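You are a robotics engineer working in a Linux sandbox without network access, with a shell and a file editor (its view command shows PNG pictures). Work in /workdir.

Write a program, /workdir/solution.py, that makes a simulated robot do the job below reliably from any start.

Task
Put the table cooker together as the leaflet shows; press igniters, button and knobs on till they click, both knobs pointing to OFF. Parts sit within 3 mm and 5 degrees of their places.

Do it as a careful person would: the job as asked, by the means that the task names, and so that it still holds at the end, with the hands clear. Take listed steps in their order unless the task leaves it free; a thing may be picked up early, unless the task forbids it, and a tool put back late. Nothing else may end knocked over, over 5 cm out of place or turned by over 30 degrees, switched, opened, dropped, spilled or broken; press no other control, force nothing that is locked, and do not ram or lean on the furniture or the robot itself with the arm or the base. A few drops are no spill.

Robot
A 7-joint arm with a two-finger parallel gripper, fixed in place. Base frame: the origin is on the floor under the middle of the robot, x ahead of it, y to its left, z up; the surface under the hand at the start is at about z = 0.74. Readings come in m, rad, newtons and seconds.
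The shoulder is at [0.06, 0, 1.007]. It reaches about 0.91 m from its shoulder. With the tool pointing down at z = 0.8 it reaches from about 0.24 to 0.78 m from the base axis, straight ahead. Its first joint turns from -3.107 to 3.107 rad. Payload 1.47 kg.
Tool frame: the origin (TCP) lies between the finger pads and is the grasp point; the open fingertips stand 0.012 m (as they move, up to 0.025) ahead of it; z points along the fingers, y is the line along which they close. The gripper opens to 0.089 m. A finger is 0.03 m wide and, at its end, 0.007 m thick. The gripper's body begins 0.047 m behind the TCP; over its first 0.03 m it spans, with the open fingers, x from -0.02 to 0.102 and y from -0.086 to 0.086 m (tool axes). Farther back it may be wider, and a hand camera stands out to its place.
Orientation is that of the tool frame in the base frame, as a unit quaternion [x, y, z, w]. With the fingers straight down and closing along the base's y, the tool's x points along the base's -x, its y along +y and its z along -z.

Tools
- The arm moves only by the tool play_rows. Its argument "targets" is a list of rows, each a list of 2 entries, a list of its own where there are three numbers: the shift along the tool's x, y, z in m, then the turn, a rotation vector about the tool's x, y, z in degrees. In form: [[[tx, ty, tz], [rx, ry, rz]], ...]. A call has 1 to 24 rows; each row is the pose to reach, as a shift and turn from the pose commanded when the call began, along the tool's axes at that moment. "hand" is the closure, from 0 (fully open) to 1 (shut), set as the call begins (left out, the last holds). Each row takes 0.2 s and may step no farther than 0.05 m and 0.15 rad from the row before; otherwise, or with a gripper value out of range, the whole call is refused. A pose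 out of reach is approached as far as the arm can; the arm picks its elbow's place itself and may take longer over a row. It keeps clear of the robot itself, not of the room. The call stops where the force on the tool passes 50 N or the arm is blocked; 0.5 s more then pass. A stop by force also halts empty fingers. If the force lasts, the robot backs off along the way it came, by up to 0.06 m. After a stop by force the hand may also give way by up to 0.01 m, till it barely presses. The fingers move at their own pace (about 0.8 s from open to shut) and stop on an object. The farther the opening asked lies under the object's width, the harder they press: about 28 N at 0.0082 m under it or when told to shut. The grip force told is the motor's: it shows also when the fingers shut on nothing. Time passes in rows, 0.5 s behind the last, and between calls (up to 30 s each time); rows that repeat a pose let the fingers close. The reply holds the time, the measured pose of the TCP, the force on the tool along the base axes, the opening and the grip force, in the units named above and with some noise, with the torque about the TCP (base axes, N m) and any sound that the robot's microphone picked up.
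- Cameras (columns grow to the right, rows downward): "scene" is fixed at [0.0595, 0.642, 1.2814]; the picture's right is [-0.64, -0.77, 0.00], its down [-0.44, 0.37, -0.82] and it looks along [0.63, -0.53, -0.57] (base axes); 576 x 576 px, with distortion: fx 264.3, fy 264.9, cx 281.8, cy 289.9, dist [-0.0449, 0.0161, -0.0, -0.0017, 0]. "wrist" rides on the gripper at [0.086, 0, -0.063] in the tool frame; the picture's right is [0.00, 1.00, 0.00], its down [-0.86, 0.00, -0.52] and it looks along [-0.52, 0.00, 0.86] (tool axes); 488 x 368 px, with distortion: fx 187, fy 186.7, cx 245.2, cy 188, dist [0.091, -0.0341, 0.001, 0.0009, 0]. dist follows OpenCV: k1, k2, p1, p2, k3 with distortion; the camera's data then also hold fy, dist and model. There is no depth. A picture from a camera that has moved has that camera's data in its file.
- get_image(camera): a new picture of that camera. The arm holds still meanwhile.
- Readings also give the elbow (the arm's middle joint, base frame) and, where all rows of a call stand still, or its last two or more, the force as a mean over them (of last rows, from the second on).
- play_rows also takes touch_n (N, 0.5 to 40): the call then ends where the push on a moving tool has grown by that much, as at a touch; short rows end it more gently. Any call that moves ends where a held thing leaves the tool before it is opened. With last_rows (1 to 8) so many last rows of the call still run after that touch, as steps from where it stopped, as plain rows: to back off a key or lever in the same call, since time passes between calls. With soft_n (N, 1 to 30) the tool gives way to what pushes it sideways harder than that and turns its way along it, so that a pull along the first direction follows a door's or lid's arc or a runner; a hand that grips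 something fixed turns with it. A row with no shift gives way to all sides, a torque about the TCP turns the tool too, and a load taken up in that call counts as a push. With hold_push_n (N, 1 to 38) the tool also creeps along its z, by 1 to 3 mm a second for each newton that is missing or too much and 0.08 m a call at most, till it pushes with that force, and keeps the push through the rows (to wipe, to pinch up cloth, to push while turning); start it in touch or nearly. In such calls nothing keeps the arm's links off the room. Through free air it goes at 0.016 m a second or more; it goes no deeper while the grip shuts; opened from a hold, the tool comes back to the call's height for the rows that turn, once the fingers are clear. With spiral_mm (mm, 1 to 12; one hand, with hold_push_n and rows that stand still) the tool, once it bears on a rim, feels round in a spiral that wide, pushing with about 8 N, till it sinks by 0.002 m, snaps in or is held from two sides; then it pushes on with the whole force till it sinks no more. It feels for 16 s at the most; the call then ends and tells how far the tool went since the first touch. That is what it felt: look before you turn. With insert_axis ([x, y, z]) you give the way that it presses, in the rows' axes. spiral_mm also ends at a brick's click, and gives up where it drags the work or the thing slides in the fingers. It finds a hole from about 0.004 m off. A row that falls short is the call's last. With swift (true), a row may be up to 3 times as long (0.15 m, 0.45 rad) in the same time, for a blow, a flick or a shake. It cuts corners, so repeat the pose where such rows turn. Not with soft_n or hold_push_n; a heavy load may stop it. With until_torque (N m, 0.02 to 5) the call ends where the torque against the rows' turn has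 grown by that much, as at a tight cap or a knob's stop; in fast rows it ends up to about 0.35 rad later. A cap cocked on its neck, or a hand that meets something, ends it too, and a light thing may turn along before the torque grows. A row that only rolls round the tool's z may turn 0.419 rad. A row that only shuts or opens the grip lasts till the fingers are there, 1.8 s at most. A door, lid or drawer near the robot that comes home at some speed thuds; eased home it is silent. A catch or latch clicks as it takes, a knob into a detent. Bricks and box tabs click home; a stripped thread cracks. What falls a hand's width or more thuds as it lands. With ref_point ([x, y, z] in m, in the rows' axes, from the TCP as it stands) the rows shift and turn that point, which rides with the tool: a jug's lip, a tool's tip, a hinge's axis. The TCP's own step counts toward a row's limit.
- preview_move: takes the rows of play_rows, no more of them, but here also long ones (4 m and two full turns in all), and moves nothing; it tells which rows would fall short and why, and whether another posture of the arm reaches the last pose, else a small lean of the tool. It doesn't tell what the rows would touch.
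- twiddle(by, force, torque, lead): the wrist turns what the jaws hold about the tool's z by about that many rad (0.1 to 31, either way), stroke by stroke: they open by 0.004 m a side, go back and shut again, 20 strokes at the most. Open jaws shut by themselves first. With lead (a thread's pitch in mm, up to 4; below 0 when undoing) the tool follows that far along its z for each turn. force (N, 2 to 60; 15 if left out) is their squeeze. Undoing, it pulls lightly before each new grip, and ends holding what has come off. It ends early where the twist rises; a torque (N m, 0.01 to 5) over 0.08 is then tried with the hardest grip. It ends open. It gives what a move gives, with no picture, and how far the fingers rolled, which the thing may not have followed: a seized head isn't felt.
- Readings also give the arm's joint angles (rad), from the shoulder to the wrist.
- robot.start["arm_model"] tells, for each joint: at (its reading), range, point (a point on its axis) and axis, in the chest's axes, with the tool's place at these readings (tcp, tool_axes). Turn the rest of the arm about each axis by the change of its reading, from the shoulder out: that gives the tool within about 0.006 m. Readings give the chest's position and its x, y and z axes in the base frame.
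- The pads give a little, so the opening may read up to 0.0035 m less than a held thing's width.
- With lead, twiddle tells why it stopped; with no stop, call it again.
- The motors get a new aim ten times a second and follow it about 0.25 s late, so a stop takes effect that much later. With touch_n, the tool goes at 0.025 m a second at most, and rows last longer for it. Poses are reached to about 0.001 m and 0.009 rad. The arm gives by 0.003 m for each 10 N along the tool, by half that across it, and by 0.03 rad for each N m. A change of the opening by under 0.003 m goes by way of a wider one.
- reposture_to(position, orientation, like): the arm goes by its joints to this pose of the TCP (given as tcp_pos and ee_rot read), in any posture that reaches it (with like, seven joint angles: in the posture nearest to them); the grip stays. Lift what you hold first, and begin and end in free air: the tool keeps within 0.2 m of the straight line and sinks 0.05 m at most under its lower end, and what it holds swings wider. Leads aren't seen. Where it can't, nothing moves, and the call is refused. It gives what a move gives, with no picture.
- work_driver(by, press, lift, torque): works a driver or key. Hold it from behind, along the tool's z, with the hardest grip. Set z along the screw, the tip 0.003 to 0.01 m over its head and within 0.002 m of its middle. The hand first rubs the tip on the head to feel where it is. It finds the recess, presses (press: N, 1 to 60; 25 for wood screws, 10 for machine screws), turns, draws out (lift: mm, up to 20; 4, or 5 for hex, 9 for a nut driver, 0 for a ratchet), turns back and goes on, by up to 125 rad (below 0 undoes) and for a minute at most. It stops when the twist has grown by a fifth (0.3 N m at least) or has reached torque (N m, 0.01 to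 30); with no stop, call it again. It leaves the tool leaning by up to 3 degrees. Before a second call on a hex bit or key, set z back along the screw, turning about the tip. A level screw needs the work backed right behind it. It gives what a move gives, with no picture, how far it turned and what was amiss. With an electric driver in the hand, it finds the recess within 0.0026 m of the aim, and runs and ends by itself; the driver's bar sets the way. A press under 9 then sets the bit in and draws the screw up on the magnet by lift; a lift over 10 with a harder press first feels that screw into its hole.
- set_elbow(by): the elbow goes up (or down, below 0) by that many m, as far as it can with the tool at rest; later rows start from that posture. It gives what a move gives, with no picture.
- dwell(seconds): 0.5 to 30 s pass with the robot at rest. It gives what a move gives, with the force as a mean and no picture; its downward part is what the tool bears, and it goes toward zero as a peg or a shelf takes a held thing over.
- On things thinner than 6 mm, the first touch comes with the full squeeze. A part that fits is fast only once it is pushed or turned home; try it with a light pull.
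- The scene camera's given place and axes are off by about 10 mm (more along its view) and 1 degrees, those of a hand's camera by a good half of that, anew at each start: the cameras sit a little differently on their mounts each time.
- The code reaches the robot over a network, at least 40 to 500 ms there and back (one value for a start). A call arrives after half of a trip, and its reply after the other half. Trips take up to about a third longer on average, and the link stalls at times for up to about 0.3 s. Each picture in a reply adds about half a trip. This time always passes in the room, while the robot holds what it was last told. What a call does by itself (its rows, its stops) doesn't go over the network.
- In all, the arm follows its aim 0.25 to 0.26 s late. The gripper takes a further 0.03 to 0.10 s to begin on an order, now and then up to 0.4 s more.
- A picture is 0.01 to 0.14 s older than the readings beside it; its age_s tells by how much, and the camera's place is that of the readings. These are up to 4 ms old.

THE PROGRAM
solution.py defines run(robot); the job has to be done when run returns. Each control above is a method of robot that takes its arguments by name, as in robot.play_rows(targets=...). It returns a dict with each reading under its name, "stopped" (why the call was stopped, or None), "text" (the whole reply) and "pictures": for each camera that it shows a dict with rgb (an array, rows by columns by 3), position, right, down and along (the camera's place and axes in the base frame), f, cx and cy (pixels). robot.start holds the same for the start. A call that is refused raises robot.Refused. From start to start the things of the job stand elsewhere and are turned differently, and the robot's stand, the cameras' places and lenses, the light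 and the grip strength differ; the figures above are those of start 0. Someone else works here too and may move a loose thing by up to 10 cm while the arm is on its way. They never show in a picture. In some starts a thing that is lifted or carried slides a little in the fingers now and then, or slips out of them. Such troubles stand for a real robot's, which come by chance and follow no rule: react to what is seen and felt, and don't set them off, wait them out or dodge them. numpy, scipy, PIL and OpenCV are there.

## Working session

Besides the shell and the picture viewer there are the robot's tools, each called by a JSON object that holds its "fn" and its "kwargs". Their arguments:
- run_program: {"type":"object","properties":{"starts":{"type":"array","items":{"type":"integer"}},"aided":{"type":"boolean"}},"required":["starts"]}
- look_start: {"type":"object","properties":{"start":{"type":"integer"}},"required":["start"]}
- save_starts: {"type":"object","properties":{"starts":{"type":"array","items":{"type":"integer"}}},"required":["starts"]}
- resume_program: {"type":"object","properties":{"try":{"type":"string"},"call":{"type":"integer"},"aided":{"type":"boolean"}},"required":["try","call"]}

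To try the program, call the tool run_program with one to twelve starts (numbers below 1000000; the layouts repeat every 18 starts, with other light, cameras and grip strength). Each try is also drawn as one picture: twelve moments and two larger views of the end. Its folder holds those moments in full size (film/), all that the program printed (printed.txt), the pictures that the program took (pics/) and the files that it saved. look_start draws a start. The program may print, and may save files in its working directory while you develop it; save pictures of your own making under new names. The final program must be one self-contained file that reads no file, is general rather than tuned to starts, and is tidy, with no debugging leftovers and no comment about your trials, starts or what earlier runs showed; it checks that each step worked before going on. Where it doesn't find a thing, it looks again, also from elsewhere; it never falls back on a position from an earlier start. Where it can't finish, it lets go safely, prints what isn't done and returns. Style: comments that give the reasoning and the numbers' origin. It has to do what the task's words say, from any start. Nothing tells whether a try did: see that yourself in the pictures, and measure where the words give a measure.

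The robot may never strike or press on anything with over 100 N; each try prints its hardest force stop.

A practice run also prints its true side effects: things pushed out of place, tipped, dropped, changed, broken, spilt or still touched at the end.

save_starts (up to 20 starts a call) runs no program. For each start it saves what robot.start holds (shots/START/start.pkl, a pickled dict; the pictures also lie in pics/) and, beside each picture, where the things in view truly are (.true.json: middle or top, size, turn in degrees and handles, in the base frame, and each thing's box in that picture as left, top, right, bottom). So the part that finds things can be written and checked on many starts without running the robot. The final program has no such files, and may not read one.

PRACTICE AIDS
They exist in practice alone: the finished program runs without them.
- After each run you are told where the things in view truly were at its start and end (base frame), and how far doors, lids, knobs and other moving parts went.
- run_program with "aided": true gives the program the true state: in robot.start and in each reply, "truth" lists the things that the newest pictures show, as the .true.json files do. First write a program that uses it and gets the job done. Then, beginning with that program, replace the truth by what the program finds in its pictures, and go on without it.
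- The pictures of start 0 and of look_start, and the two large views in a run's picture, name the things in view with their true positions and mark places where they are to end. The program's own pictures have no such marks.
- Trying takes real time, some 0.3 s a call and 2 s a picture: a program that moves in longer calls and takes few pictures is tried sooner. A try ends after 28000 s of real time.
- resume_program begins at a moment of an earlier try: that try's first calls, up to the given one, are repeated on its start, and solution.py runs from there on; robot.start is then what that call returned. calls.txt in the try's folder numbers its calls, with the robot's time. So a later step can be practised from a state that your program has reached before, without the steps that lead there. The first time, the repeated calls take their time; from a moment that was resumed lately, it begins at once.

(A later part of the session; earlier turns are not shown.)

View /workdir/view/a.png

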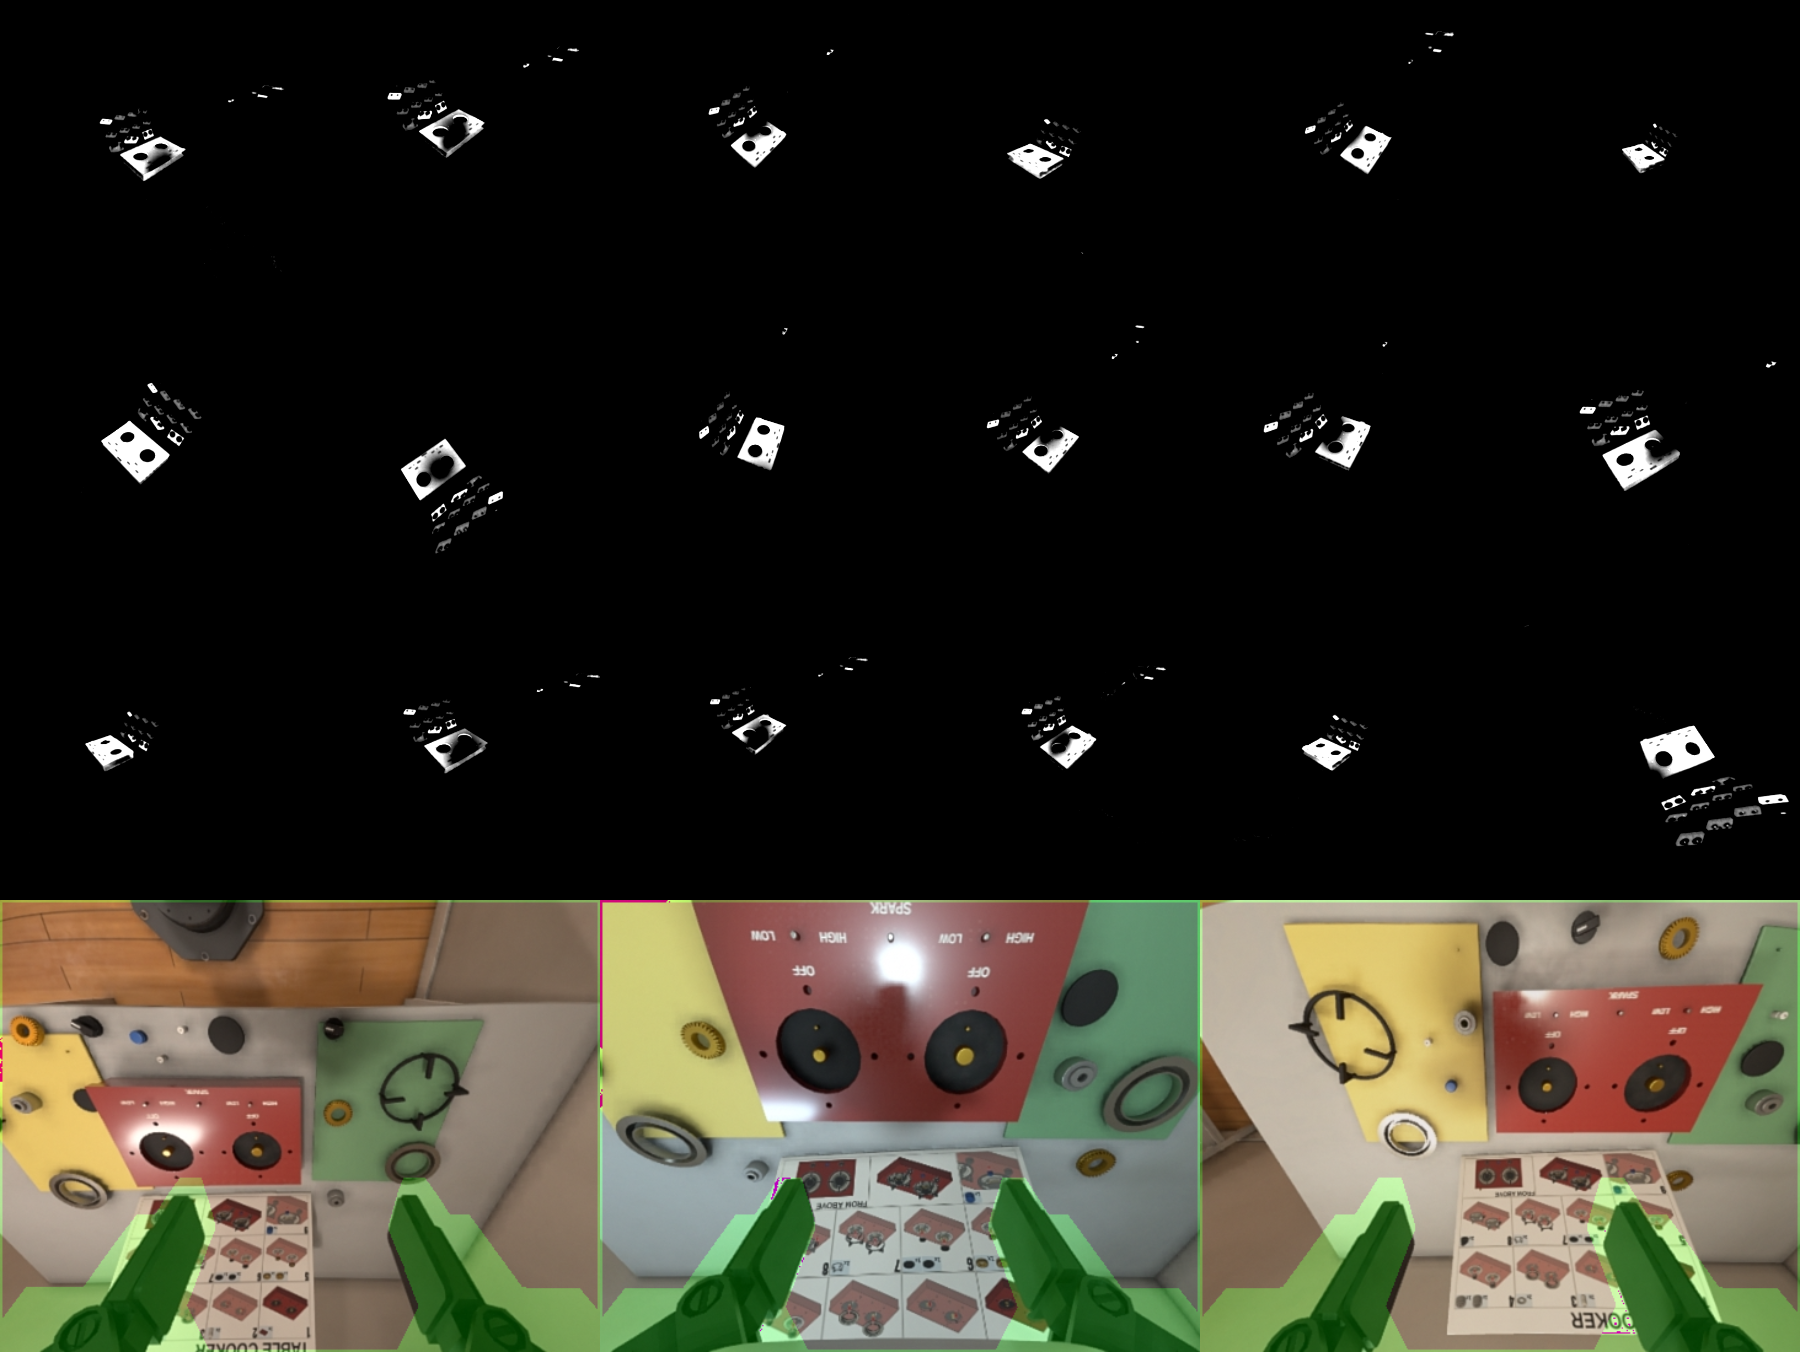

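```bash
cd /workdir; ls; ls dev dev/src runs; wc -l dev/src/*.py; cat dev/mk.py; cat dev/src/a_geom.py dev/src/b_models.py
```

```text
dev
pics
runs
shots
solution.py
start0
view
dev:
cam0.py
crop.py
d10_6.npy
d10_9.npy
e1.py
e2.py
e2lib.py
e3.py
fit1.py
fit2.py
lib0.py
mk.py
sheet.py
short.py
sol.py
src
t1.py
v1.py
v2.py
v3.py

dev/src:
a_geom.py
b_models.py
c_camera.py
d_arm.py

runs:
002_start1
003_start10
004_start10
005_start10
  253 dev/src/a_geom.py
  104 dev/src/b_models.py
  232 dev/src/c_camera.py
  124 dev/src/d_arm.py
  713 total
import glob,sys
s=''.join(open(f).read() for f in sorted(glob.glob('/workdir/dev/src/*.py')))
open('/workdir/dev/sol.py','w').write(s)
if len(sys.argv)>1:
    if sys.argv[1]!='-': s+='\n\n'+''.join(open('/workdir/dev/'+f).read() for f in sys.argv[1:])
    open('/workdir/solution.py','w').write(s)
"""Assembles the two-burner table cooker in the order of its leaflet.

The hand camera is first calibrated on the cooker's top plate.  Every part is
then found by matching the edges of a solid model of it to the pictures, gripped
in a way that is checked against a model of the table, measured again in the
hand, fitted by touch and looked at in its place.

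Lengths are in metres and angles in radians, except in the models, which are
written in millimetres.  The models' sizes were measured in calibrated close-ups.
"""
import itertools
from functools import cached_property

import cv2
import numpy as np
from scipy import ndimage
from scipy.spatial.transform import Rotation

MM = 1e-3
DEG = np.pi / 180
UP = np.array([0.0, 0.0, 1.0])


class Trouble(Exception):
    """A step didn't work; the text says what was seen or felt."""


# ----------------------------------------------------------------- geometry

def norm(v):
    return np.linalg.norm(v, axis=-1)


def unit(v):
    return v / (norm(v)[..., None] + 1e-12)


def wrap(angle, period=2 * np.pi):
    return (angle + period / 2) % period - period / 2


def turn(vector):
    return Rotation.from_rotvec(vector).as_matrix()


def turn_vector(R):
    return Rotation.from_matrix(R).as_rotvec()


def spin(angle):
    c, s = np.cos(angle), np.sin(angle)
    return np.array([[c, -s, 0], [s, c, 0], [0, 0, 1]])


def level(angle):
    """The level unit vector(s) with this heading."""
    return np.stack([np.cos(angle), np.sin(angle), np.zeros_like(angle, float)], -1)


def heading(v):
    return np.arctan2(v[1], v[0])


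def angle_between(a, b):
    return np.arctan2(norm(np.cross(a, b)), a @ b)


def align(a, b):
    """The shortest turn from direction a to direction b."""
    return turn(unit(np.cross(a, b)) * angle_between(a, b))


class Pose:
    def __init__(self, p=(0, 0, 0), R=np.eye(3)):
        self.p, self.R = np.array(p, float), R

    def __matmul__(self, other):
        return Pose(self(other.p), self.R @ other.R)

    def __call__(self, points):
        return points @ self.R.T + self.p

    def local(self, points):
        return (points - self.p) @ self.R

    def inverse(self):
        return Pose(-self.p @ self.R, self.R.T)

    def shifted(self, by):
        return Pose(self.p + by, self.R)

    def varied(self, x):
        """Shifted by x[:3] and turned about its own origin by x[3:6], in the parent's axes."""
        return Pose(self.p + x[:3], turn(x[3:6]) @ self.R)

    @property
    def axis(self):
        return self.R[:, 2]

    @property
    def tilt(self):
        return angle_between(self.axis, UP)


# ------------------------------------------------------------------- solids

SKIN = 0.2 * MM  # rays may graze a solid this deeply, or its own edges would count as hidden


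def slab(start, step, low, high):
    """The stretch of t over which start + t * step lies between low and high."""
    step = np.where(np.abs(step) < 1e-9, 1e-9, step)
    a, b = (low - start) / step, (high - start) / step
    return np.minimum(a, b), np.maximum(a, b)


def box_distance(excess):
    """Signed distance to a box, from how far a point lies beyond its faces along each axis."""
    return norm(np.maximum(excess, 0)) + np.minimum(excess.max(-1), 0)


class Tube:
    """An upright tube from radius r0 to r1 (a cylinder if r0 is 0)."""

    def __init__(self, r0, r1, z0, z1, at=(0, 0)):
        self.r0, self.r1, self.z0, self.z1 = (v * MM for v in (r0 or -r1, r1, z0, z1))
        self.at = np.array(at) * MM

    def distance(self, X):
        r, z = norm(X[..., :2] - self.at), X[..., 2]
        return box_distance(np.stack([np.maximum(self.r0 - r, r - self.r1),
                                      np.maximum(self.z0 - z, z - self.z1)], -1))

    def hides(self, X, eye):
        ray = eye - X
        t0, t1 = slab(X[:, 2], ray[:, 2], self.z0 + SKIN, self.z1 - SKIN)
        t0, t1 = np.maximum(t0, 0), np.minimum(t1, 1)
        start, step = X[:, :2] - self.at, ray[:, :2]
        closest = np.clip(-(start * step).sum(1) / ((step * step).sum(1) + 1e-12), t0, t1)
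        r0, r1, least = (norm(start + step * t[:, None]) for t in (t0, t1, closest))
        return (t0 < t1) & (least < self.r1 - SKIN) & (np.maximum(r0, r1) > self.r0 + SKIN)

    def surface(self, gap):
        radii = {r for r in (self.r0, self.r1) if r > 0}
        points = np.vstack([circle(r, z, gap)[0] for r in radii for z in spread(self.z0, self.z1, gap)])
        return points + [*self.at, 0]


class Box:
    def __init__(self, x0, x1, y0, y1, z0, z1, R=np.eye(3)):
        corners = np.array([[x0, y0, z0], [x1, y1, z1]]) * MM
        self.low, self.high, self.R = corners.min(0), corners.max(0), R

    def distance(self, X):
        X = X @ self.R
        return box_distance(np.maximum(self.low - X, X - self.high))

    def hides(self, X, eye):
        t0, t1 = slab(X @ self.R, (eye - X) @ self.R, self.low + SKIN, self.high - SKIN)
        return np.maximum(t0.max(1), 0) < np.minimum(t1.min(1), 1)

    def surface(self, gap):
        grid = np.stack(np.meshgrid(*(spread(a, b, gap) for a, b in zip(self.low, self.high))), -1).reshape(-1, 3)
        return grid[((grid == self.low) | (grid == self.high)).any(1)] @ self.R.T


def spread(a, b, gap):
    return np.linspace(a, b, int(np.ceil(abs(b - a) / gap)) + 1)


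def circle(r, z, gap):
    """Points on a level circle, and their tangents."""
    count = max(12, int(2 * np.pi * r / gap))
    a = np.arange(count) * 2 * np.pi / count
    return r * level(a) + z * UP, level(a + np.pi / 2)


def stroke(a, b, gap):
    """Points on a straight edge, and their tangents."""
    count = max(1, round(norm(b - a) / gap))
    t = (np.arange(count)[:, None] + 0.5) / count
    return a + t * (b - a), np.tile(unit(b - a), (count, 1))


def outline(corners, R=np.eye(3)):
    corners = np.array(corners, float) @ R.T
    return list(zip(corners[:-1], corners[1:]))


def plate(profile, half, R=np.eye(3)):
    """The edges on both faces of an upright plate with this (x, z) profile."""
    return [edge for y in (-half, half) for edge in outline([(x, y, z) for x, z in profile], R)]


class Shape:
    """A union of solids, with the circles (r, z[, x, y]) and lines that show as edges in a picture."""

    def __init__(self, solids, circles=(), lines=(), gap=2.5):
        self.solids, self.gap = solids, gap * MM
        pieces = [(np.zeros((0, 3)), np.zeros((0, 3)))]
        for r, z, *at in circles:
            points, tangents = circle(r * MM, z * MM, self.gap)
            pieces.append((points + np.array([*(at or (0, 0)), 0]) * MM, tangents))
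        pieces += [stroke(a * MM, b * MM, self.gap) for a, b in lines]
        self.points, self.tangents = (np.vstack(column) for column in zip(*pieces))

    def distance(self, X):
        return np.min([solid.distance(X) for solid in self.solids], 0)

    def hides(self, X, eye):
        return np.any([solid.hides(X, eye) for solid in self.solids], 0)

    @cached_property
    def surface(self):
        return np.vstack([solid.surface(5 * MM) for solid in self.solids])

    @cached_property
    def radius(self):
        return norm(self.surface[:, :2]).max()

    @cached_property
    def height(self):
        return self.surface[:, 2].max()

    @cached_property
    def reach(self):
        return norm(self.surface).max()

    def edges(self, eye):
        """The edge points seen from the eye, the flanks of tall cylinders included, and their tangents."""
        pieces = [(self.points, self.tangents)]
        for tube in self.solids:
            if isinstance(tube, Tube) and tube.z1 - tube.z0 > 5 * MM and tube.r1 > 4 * MM and not tube.at.any():
                half = np.arccos(tube.r1 / max(norm(eye[:2]), tube.r1))
                for foot in tube.r1 * level(heading(eye) + np.array([-half, half])):
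                    pieces.append(stroke(foot + tube.z0 * UP, foot + tube.z1 * UP, self.gap))
        points, tangents = (np.vstack(column) for column in zip(*pieces))
        # An edge that points at the eye shrinks to nothing in the picture.
        keep = ~self.hides(points, eye) & (norm(np.cross(tangents, unit(eye - points))) > 0.35)
        return points[keep], tangents[keep]


class Body:
    """A shape at a pose."""

    def __init__(self, shape, pose):
        self.shape, self.pose = shape, pose

    def distance(self, X):
        return self.shape.distance(self.pose.local(X))

    def hides(self, X, eye):
        return self.shape.hides(self.pose.local(X), self.pose.local(eye))


# ------------------------------------------------------------------- models
# The cooker's frame lies in the middle of its top plate: x to the back, y to the left, z up.

TABLE_Z = 0.74          # given; the calibration measures it anew
COOKER_HEIGHT = 0.060
BOARD_HEIGHT = 0.008
WELL_X, WELL_Y = 22, 85
PIN_X = WELL_X - 28.5   # the igniter's pin stands in front of the jet
STEM_X = -82            # the stems of the knobs and of the button
FLOOR = -14             # of the wells
FOOT_CIRCLE = 63.5      # the four holes that take a pan support's feet
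QUARTERS = np.arange(4) * np.pi / 2
SIDES = (1, -1)


def cooker_shape():
    solids = [Box(-110, 110, -170, 170, -60, FLOOR), Box(110, 124, -136, -124, -45, -30),
              Box(-110, WELL_X - 48, -170, 170, FLOOR, 0), Box(WELL_X + 48, 110, -170, 170, FLOOR, 0),
              Box(-110, 110, -37, 37, FLOOR, 0), Tube(0, 3, 0, 8, (STEM_X, 0))]
    circles = []
    for side in SIDES:
        well = (WELL_X, side * WELL_Y)
        solids += [Box(-110, 110, side * (WELL_Y + 48), side * 170, FLOOR, 0), Tube(47.3, 70, FLOOR, 0, well),
                   Tube(0, 3, 0, 8, (STEM_X, side * WELL_Y))]
        circles.append((47.3, 0, *well))
        circles += [(4, 0, *(well + FOOT_CIRCLE * level(a)[:2])) for a in QUARTERS]
    rim = outline([(110, 170, 0), (-110, 170, 0), (-110, -170, 0), (110, -170, 0), (110, 170, 0)])
    return Shape(solids, circles, rim, gap=5)


COOKER = cooker_shape()

# The leaflet is a sheet of 420 x 300 mm that leans back by 30 degrees on a prop.  Its frame lies
# in the middle of its lower edge, with x to the back.
LEAFLET_LEAN = turn([0, 30 * DEG, 0])
LEAFLET = Shape([Box(0, 4, -210, 210, 0, 300, LEAFLET_LEAN), Box(0, 45, -210, 210, 0, 255, turn([0, 40 * DEG, 0])),
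                 Box(40, 195, -210, 210, 0, 60)],
                lines=outline([(0, 210, 0), (0, 210, 300), (0, -210, 300), (0, -210, 0), (0, 210, 0)], LEAFLET_LEAN),
                gap=8)
# The middles of its eleven red drawings, in mm along the sheet (to the left, upward).
DRAWINGS = [(s, h) for s in (148, 50, -50, -150) for h in (218, 130)] + [(148, 45), (25, 48), (-125, 46)]


def fingertip(width):
    """How far the fingertips stand ahead of the TCP: their 55 mm links swing from 12 mm to 25 mm."""
    return 0.012 + np.sqrt(0.055 ** 2 - (width / 2 - 0.009) ** 2) - 0.042


def gripper_shape(width):
    """The hand in the tool frame, as boxes around what the scene camera shows of it."""
    tip, half = fingertip(width) / MM, width / 2 / MM
    solids = [Box(-30, 30, -53, 53, -72, -100), Box(-38, 38, -50, 50, -100, -175),
              Box(70, 104, -20, 20, -47, -95), Box(30, 80, -7, 7, -80, -130)]
    for s in SIDES:
        solids += [Box(-15.5, 15.5, s * half, s * (half + 7), tip, tip - 19),
                   Box(-16, 16, s * half, s * (half + 13), tip - 19, tip - 44),
                   Box(-20, 20, s * max(half - 12, 0), s * (half + 24), tip - 44, tip - 58),
                   Box(-20, 20, 0, s * (half + 42), tip - 58, tip - 100)]
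    return Shape(solids)


def burner_body(r, neck):
    return Shape([Tube(0, r, 0, 21.5), Tube(5.6, neck, 21.5, 27)],
                 [(r, 0), (r, 21.5), (neck, 21.5), (neck, 27), (5.6, 27)])


def flame_crown(r, bore):
    return Shape([Tube(bore, r, 0, 11.5)], [(r - 0.4, 0), (r, 11.5), (bore, 11.5), (bore, 0)])


def flame_cap(r, spigot):
    return Shape([Tube(0, spigot, 0, 7.2), Tube(0, r, 7.2, 10.4)], [(r, 7.2), (r, 10.4)])


def pan_support():
    solids, lines = [Tube(60.5, 66.2, 8.5, 13)], []
    for a in QUARTERS:
        solids += [Box(34, 67, -2.8, 2.8, 31.6, 41, spin(a)), Box(61, 67, -2.8, 2.8, 13, 31.6, spin(a)),
                   Tube(0, 2.5, 0, 8.5, FOOT_CIRCLE * level(a)[:2])]
        lines += plate([(61, 13), (61, 31.6), (34, 31.6), (34, 41), (67, 41), (67, 13)], 2.8, spin(a))
    return Shape(solids, [(60.5, 8.5), (60.5, 13), (66.2, 8.5), (66.2, 13)], lines, gap=5)


# Each part stands on its frame's origin with z up.  A knob's white mark points along its x.
SHAPES = {
    "igniter": Shape([Tube(0, 5.1, 0, 17.5), Tube(0, 0.8, 17.5, 21)], [(5.1, 0), (5.1, 17.5)], gap=1.5),
    "drip ring": Shape([Tube(35.4, 37.6, 0, 12.7), Tube(37.6, 46, 0, 2), Tube(45.9, 46.5, 0, 10.5),
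                        Tube(45.9, 57.8, 10.5, 12.5)],
                       [(35.4, 0), (35.4, 12.7), (37.6, 12.7), (45.9, 12.5), (57.8, 12.2)], gap=5),
    "large burner body": burner_body(20.9, 13.8),
    "small burner body": burner_body(17, 9.8),
    "large flame crown": flame_crown(27.9, 14.4),
    "small flame crown": flame_crown(21.9, 10.5),
    "large flame cap": flame_cap(28.8, 13.5),
    "small flame cap": flame_cap(22.8, 9.5),
    "pan support": pan_support(),
    "gas knob": Shape([Tube(0, 15.7, 0, 8.2), Box(-14.7, 14.7, -5.6, 5.6, 8.2, 20.6)], [(15.7, 0), (15.7, 8.2)],
                      plate([(-14.7, 8.2), (-14.7, 20.6), (14.7, 20.6), (14.7, 8.2)], 5.6)
                      + outline([(14.7, -5.6, 20.6), (14.7, 5.6, 20.6)])
                      + outline([(-14.7, -5.6, 20.6), (-14.7, 5.6, 20.6)])),
    "spark button": Shape([Tube(0, 9.9, 0, 13.5)], [(9.9, 0), (9.9, 13.5)], gap=2),
}
```

```bash
cd /workdir; cat dev/src/c_camera.py dev/src/d_arm.py
```

```text
# ------------------------------------------------------------------ cameras

def reported_camera(picture):
    u, _, v = np.linalg.svd(np.column_stack([picture["right"], picture["down"], picture["along"]]))
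    return Pose(picture["position"], u @ v)


def reported_tool(reply):
    return Pose(reply["tcp_pos"], Rotation.from_quat(reply["ee_rot"]).as_matrix())


class Mount:
    """How the hand camera sits on the tool: as reported, and with the error that the calibration finds."""

    def __init__(self, start):
        self.reported = reported_tool(start).inverse() @ reported_camera(start["pictures"]["wrist"])
        self.bias = np.zeros(3)   # of the camera's reported place against the TCP's, in base axes
        self.error = np.zeros(6)  # shift and turn of the true camera, in tool axes

    @property
    def camera(self):
        return self.reported.varied(self.error)

    def tool(self, picture):
        return reported_camera(picture).shifted(-self.bias) @ self.reported.inverse()

    def match_readings(self, views):
        """Makes the tool's pose from a picture agree with the TCP readings, which steer the arm."""
        cameras = [reported_camera(view.picture) for view in views]
        R = Rotation.from_matrix([view.reading.R.T @ c.R for view, c in zip(views, cameras)]).mean().as_matrix()
        rows = [np.hstack([c.R @ R.T, np.eye(3)]) for c in cameras] + [0.3 * np.eye(6)[3:]]
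        gaps = [c.p - view.reading.p for view, c in zip(views, cameras)] + [np.zeros(3)]
        x = np.linalg.lstsq(np.vstack(rows), np.concatenate(gaps), rcond=None)[0]
        self.reported, self.bias = Pose(x[:3], R), x[3:]


def sample(image, pixels, how=cv2.INTER_LINEAR):
    """The image at these pixel positions (any shape that ends in 2); zero outside of it."""
    flat = pixels.reshape(-1, 2)
    block = np.zeros((-(-len(flat) // 512) * 512 + 512, 2), np.float32)
    block[:len(flat)] = flat
    values = cv2.remap(image, block.reshape(-1, 512, 2), None, how)
    return values.reshape(len(block), *image.shape[2:])[:len(flat)].reshape(pixels.shape[:-1] + image.shape[2:])


class View:
    """One picture with its camera.  Without a mount it is the scene camera's."""

    def __init__(self, picture, mount=None, reply=None):
        self.picture, self.mount, self.rgb = picture, mount, picture["rgb"]
        if mount:
            self.reading = reported_tool(reply)
            self.hand = gripper_shape(reply["width"])
            del self.hand.solids[2]  # the camera's own housing
        self.update()

    def update(self):
        """Takes over the mount's newest calibration."""
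        self.__dict__.pop("free", None)
        if self.mount:
            self.tool = self.mount.tool(self.picture)
            self.camera = self.tool @ self.mount.camera
        else:
            self.camera = reported_camera(self.picture)

    def lens(self, X):
        """Pixels of points in the camera's frame."""
        c = self.picture
        k1, k2, p1, p2, k3 = c.get("dist", np.zeros(5))
        depth = np.maximum(X[..., 2], 1e-4)
        x, y = np.clip(X[..., 0] / depth, -9, 9), np.clip(X[..., 1] / depth, -9, 9)
        r2 = np.minimum(x * x + y * y, 3.0)  # the polynomial folds back beyond the picture's corners
        gain = 1 + r2 * (k1 + r2 * (k2 + r2 * k3))
        return np.stack([c["cx"] + c["f"] * (x * gain + 2 * p1 * x * y + p2 * (r2 + 2 * x * x)),
                         c["cy"] + c.get("fy", c["f"]) * (y * gain + p1 * (r2 + 2 * y * y) + 2 * p2 * x * y)], -1)

    def project(self, X):
        return self.lens(self.camera.local(X))

    def within(self, pixels, border=3):
        return ((pixels >= border) & (pixels < np.array(self.rgb.shape[1::-1]) - border)).all(-1)

    @cached_property
    def free(self):
        """1 where the picture isn't covered by the hand."""
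        mask = np.ones(self.rgb.shape[:2], np.uint8)
        for solid in self.hand.solids if self.mount else ():
            X = self.mount.camera.local(solid.surface(10 * MM))
            X = X[X[:, 2] > 0.3 * norm(X)]
            if len(X):
                cv2.fillConvexPoly(mask, cv2.convexHull(self.lens(X).round().astype(np.int32)), 0)
        return cv2.erode(mask, np.ones((5, 5), np.uint8), borderValue=0).astype(np.float32)

    @cached_property
    def colour(self):
        return self.rgb.astype(np.float32)

    @cached_property
    def tone(self):
        """Square roots of the colours, scaled to 255: an edge in a shadow then counts nearly as much."""
        return cv2.GaussianBlur(16 * np.sqrt(self.colour + 4), (0, 0), 0.6)

    @cached_property
    def gradients(self):
        return [cv2.Scharr(self.tone, cv2.CV_32F, *axis, scale=1 / 32) for axis in ((1, 0), (0, 1))]

    @cached_property
    def grain(self):
        """The gradient that counts as no edge: most of a picture is smooth, so its median is noise."""
        gx, gy = self.gradients
        return max(1.2, 2 * float(np.median(np.sqrt((gx * gx + gy * gy).sum(2)))))

    @cached_property
    def field(self):
        """Edge directions as vectors at twice their angle, so that the sign of the contrast drops out;
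        they reach length 1 on any clear edge, and are widened to forgive a pixel of misfit."""
        gx, gy = self.gradients
        tensor = np.stack([(gx * gx - gy * gy).sum(2), (2 * gx * gy).sum(2), (gx * gx + gy * gy).sum(2)], -1)
        tensor = cv2.GaussianBlur(tensor, (0, 0), 0.7)
        return tensor[..., :2] / (tensor[..., 2:] + (2.5 * self.grain) ** 2)

    def redness(self):
        """0 to 1.  The enamel has twice as much red as green and about as much blue as green;
        wood, brass and the yellow board all lack blue."""
        r, g, b = np.moveaxis(cv2.GaussianBlur(self.colour, (0, 0), 0.8) + 8, 2, 0)
        return np.clip((np.log(r / g) - 0.8 * np.abs(np.log(g / b)) - 0.12) / 0.3, 0, 1)


# ------------------------------------------------------------- edge fitting

def seen_edges(shape, pose, view, screens):
    """The edge points of a shape at this pose that the view can see, and their tangents (shape's frame)."""
    points, tangents = shape.edges(pose.local(view.camera.p))
    world = pose(points)
    keep = view.within(view.project(world))
    for screen in [*screens, *([Body(view.hand, view.tool)] if view.mount else [])]:
        keep &= ~screen.hides(world, view.camera.p)
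    return points[keep], tangents[keep], keep.mean() if len(keep) else 0.0


def image_normals(view, in_camera, points, tangents):
    pixels = view.lens(in_camera(points))
    along = unit(view.lens(in_camera(points + 0.2 * MM * tangents)) - pixels)
    return pixels, along[:, ::-1] * [1, -1]


def find_edges(view, pixels, normals, reach):
    """For each pixel, the offset along its normal to the best edge within reach, and whether there is one."""
    steps = np.arange(-np.ceil(2 * reach) - 2, np.ceil(2 * reach) + 3) / 2
    profile = sample(view.tone, pixels[:, None] + steps[:, None] * normals[:, None], cv2.INTER_CUBIC)
    slope, steps = norm(profile[:, 2:] - profile[:, :-2]), steps[1:-1]
    before, peak, after = slope[:, :-2], slope[:, 1:-1], slope[:, 2:]
    merit = np.sqrt(peak) * np.exp(-0.5 * (steps[1:-1] / reach) ** 2) * ((peak >= before) & (peak >= after))
    best = np.arange(len(pixels)), merit.argmax(1)
    before, peak, after = before[best], peak[best], after[best]
    offsets = steps[1:-1][best[1]] + 0.25 * (before - after) / np.minimum(before - 2 * peak + after, -1e-6)
    field = sample(view.field, pixels + np.clip(offsets, -reach, reach)[:, None] * normals)
    parallel = (unit(field) * doubled(normals)).sum(1) > 0.6  # within 27 degrees
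    return offsets, (merit[best] > 0) & (peak > 1.5 * view.grain) & parallel


def doubled(normals):
    return np.stack([normals[:, 0] ** 2 - normals[:, 1] ** 2, 2 * normals[:, 0] * normals[:, 1]], -1)


def fit_edges(shape, views, model, spreads, reaches, screens=()):
    """Fits the parameters x of model(x, view) -> (shape's pose, camera's pose) to the edges in the views.

    x starts at 0 and is held there by the spreads (its standard deviations).  The edges are searched anew
    within each of the reaches (pixels).  Returns x and, for each view, the share of the visible edge
    points that lie on an edge of the picture and the share of the edges that is visible.
    """
    spreads = np.asarray(spreads, float)
    x = np.zeros(len(spreads))

    def in_camera(x, view):
        pose, camera = model(x, view)
        return camera.inverse() @ pose

    for reach in (*reaches, None):
        found, shares = [], []
        for view in views:
            relative = in_camera(x, view)
            points, tangents, visible = seen_edges(shape, view.camera @ relative, view, screens)
            pixels, normals = image_normals(view, relative, points, tangents)
            offsets, good = find_edges(view, pixels, normals, reach or 1.0)
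            found.append((view, points[good], (pixels + offsets[:, None] * normals)[good], normals[good]))
            shares.append(((good & (np.abs(offsets) < 0.75)).sum() / (len(good) + 2), visible))
        if reach is None:
            return x, np.array(shares)

        def misfit(x):
            return np.concatenate([((view.lens(in_camera(x, view)(points)) - pixels) * normals).sum(1)
                                   for view, points, pixels, normals in found])

        errors = misfit(x)
        slopes = np.column_stack([(misfit(x + step) - errors) / 0.01 for step in np.diag(0.01 * spreads)])
        step = np.zeros(len(x))
        for _ in range(4):  # Cauchy weights, so that the edges of other things hardly pull
            weighted = slopes.T / (1 + ((errors + slopes @ step) / (0.3 * reach)) ** 2)
            step = -np.linalg.solve(weighted @ slopes + np.eye(len(x)), weighted @ errors + x / spreads)
        x = x + step * spreads


def fit_pose(shape, pose, views, spreads, reaches, screens=()):
    """Fits the pose of a thing at rest."""
    x, shares = fit_edges(shape, views, lambda x, view: (pose.varied(x), view.camera), spreads, reaches, screens)
    return pose.varied(x), shares


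def edge_scores(shape, pose, view, shifts, screens=(), count=90):
    """How well the edges match (about 0 in clutter, up to 1) at each small shift of the pose, and the
    share of them that is in sight.  The outline is projected once and slid over the picture."""
    points, tangents = shape.edges(pose.local(view.camera.p))
    some = np.linspace(0, len(points) - 1, min(count, len(points))).astype(int)
    points, tangents = points[some], tangents[some]
    clear = np.ones(len(points), bool)
    for screen in screens:
        clear &= ~screen.hides(pose(points), view.camera.p)
    pixels, normals = image_normals(view, view.camera.inverse() @ pose, points[clear], tangents[clear])
    middle = pose(shape.height / 2 * UP)
    pixels = pixels + (view.project(middle + shifts) - view.project(middle))[:, None]
    free = sample(view.free, pixels, cv2.INTER_NEAREST)
    match = (sample(view.field, pixels) * doubled(normals)).sum(2)
    return (match * free).sum(1) / len(points), free.sum(1) / len(points)


def grid(half_x, half_y, gap):
    x, y = np.meshgrid(spread(-half_x, half_x, gap), spread(-half_y, half_y, gap), indexing="ij")
    return np.stack([x, y, 0 * x], -1)


# ---------------------------------------------------------------------- arm

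OPEN = 0.089
ROW_SHIFT, ROW_TURN = 0.04, 0.13  # a little under the limits of a row
ROLL_LIMIT = 2.95                 # of the last joint, 0.1 under its range


class Lost(Trouble):
    """The held part has left the fingers."""


def hand_down(yaw, lean=(0, 0, 0)):
    """The tool pointing down with the camera on the side yaw, then leaned by a level turn vector."""
    return turn(lean) @ spin(yaw) @ np.diag([1.0, -1, -1])


def yaw_and_lean(R):
    lean = align(-UP, R[:, 2])
    return heading((lean.T @ R)[:, 0]), turn_vector(lean)


class Arm:
    """Moves the tool through poses in the base frame, and knows what the arm can reach."""

    def __init__(self, robot):
        self.robot, self.mount = robot, Mount(robot.start)
        self.take(robot.start)
        model = robot.start["arm_model"]
        points, back = np.array(model["point"]), -np.array(model["tool_axes"][2])
        self.shoulder = np.array(robot.start["chest position"]) + points[0]
        wrist = points[5] - model["tcp"]
        self.hand_length, self.wrist_offset = wrist @ back, norm(np.cross(wrist, back))
        self.stretch = norm(points[3] - points[1]) + norm(points[5] - points[3])

    def take(self, reply):
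        self.reply, self.pose, self.width = reply, reported_tool(reply), reply["width"]

    def bearing(self, p):
        return heading(p - self.shoulder)

    def wrist(self, pose):
        """The point on the tool's axis where the wrist's crank sits, and the wrist joint at its other end."""
        crank = pose.p - self.hand_length * pose.axis
        return crank, crank + self.wrist_offset * unit(np.cross(pose.axis, np.cross(self.shoulder - crank, pose.axis)))

    def spare_reach(self, pose):
        """How much farther the arm could stretch; below 0 also where the hand would come too near its base."""
        near = min(norm((pose(point) - self.shoulder)[:2]) - room for point, room in
                   ((np.zeros(3), 0.185), (-self.hand_length * UP, 0.18), (np.array([0.1, 0, -0.07]), 0.13)))
        return min(self.stretch - norm(self.wrist(pose)[1] - self.shoulder), near + 0.02 * (near > 0))

    def roll(self, pose):
        """The last joint's angle at this pose, with the elbow up."""
        crank, joint = self.wrist(pose)
        return -heading((crank - joint) @ pose.R)

    def links(self, pose):
        """Points along the wrist and the forearm; these are up to 0.055 m thick around them."""
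        crank, joint = self.wrist(pose)
        corners = [pose.p - 0.16 * pose.axis, crank - 0.03 * pose.axis, joint, (joint + self.shoulder) / 2]
        return np.vstack([np.linspace(a, b, 5) for a, b in zip(corners[:-1], corners[1:])])

    def between(self, start, goal, roll, step=ROW_SHIFT):
        """Rows on the line from start to goal, turning the way round that keeps the last joint (at roll to
        begin with) within its range."""
        (yaw, lean), (goal_yaw, goal_lean) = yaw_and_lean(start.R), yaw_and_lean(goal.R)
        turned = wrap(goal_yaw - yaw)
        expected = wrap(self.bearing(goal.p) - self.bearing(start.p)) + roll - self.roll(goal)
        if abs(turned) > 0.3 or abs(self.roll(goal)) < 2.7:
            turned = expected + wrap(turned - expected)
        count = max(1, int(np.ceil(max(norm(goal.p - start.p) / step,
                                       (abs(turned) + norm(goal_lean - lean)) / ROW_TURN))))
        # The lean goes round with the yaw, so that a level part in a leaning hand stays level.
        goal_lean = spin(-turned) @ goal_lean
        return [Pose(start.p + t * (goal.p - start.p),
                     spin(t * turned) @ hand_down(yaw, lean + t * (goal_lean - lean)))
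                for t in np.arange(1, count + 1) / count]

    def rows_to(self, goal, step=ROW_SHIFT):
        return self.between(self.pose, goal, self.reply["joint angles"][6], step)

    def play(self, poses, **options):
        """One call.  Rows count from the commanded pose, which lies within a millimetre of the measured one."""
        rows = [[self.pose.local(pose.p).tolist(), (turn_vector(self.pose.R.T @ pose.R) / DEG).tolist()]
                for pose in poses]
        self.take(self.robot.play_rows(targets=rows, **options))
        stopped = self.reply["stopped"] or ""
        if "left the tool" in stopped:
            raise Lost("it slipped out of the fingers")
        return stopped

    def follow(self, poses, **options):
        """Plays a path through free air."""
        for first in range(0, len(poses), 23):
            piece = poses[first:first + 23]
            stopped = self.play(self.rows_to(piece[0]) [-2:] + piece[1:], **options)
            if stopped:
                raise Trouble(f"the arm was stopped on its way ({stopped.split(';')[0]})")

    def shift(self, by, step=ROW_SHIFT, **options):
        """A straight move without any turn: the wrist joints stick and jump when asked for tiny turns."""
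        count = int(np.clip(np.ceil(norm(by) / step), 1, 24))
        return self.play([self.pose.shifted(by * (k + 1) / count) for k in range(count)], **options)

    def settle(self, p, tolerance=0.4 * MM):
        for _ in range(4):
            if norm(p - self.pose.p) < tolerance:
                break
            self.shift(p - self.pose.p)

    def set_hand(self, width):
        return self.play([self.pose], hand=closure(width))

    def look(self):
        return View(self.robot.get_image(camera="wrist")["pictures"]["wrist"], self.mount, self.reply)

    def look_scene(self):
        return View(self.robot.get_image(camera="scene")["pictures"]["scene"])


def closure(width):
    return float(np.clip(1 - width / OPEN, 0, 1))
```

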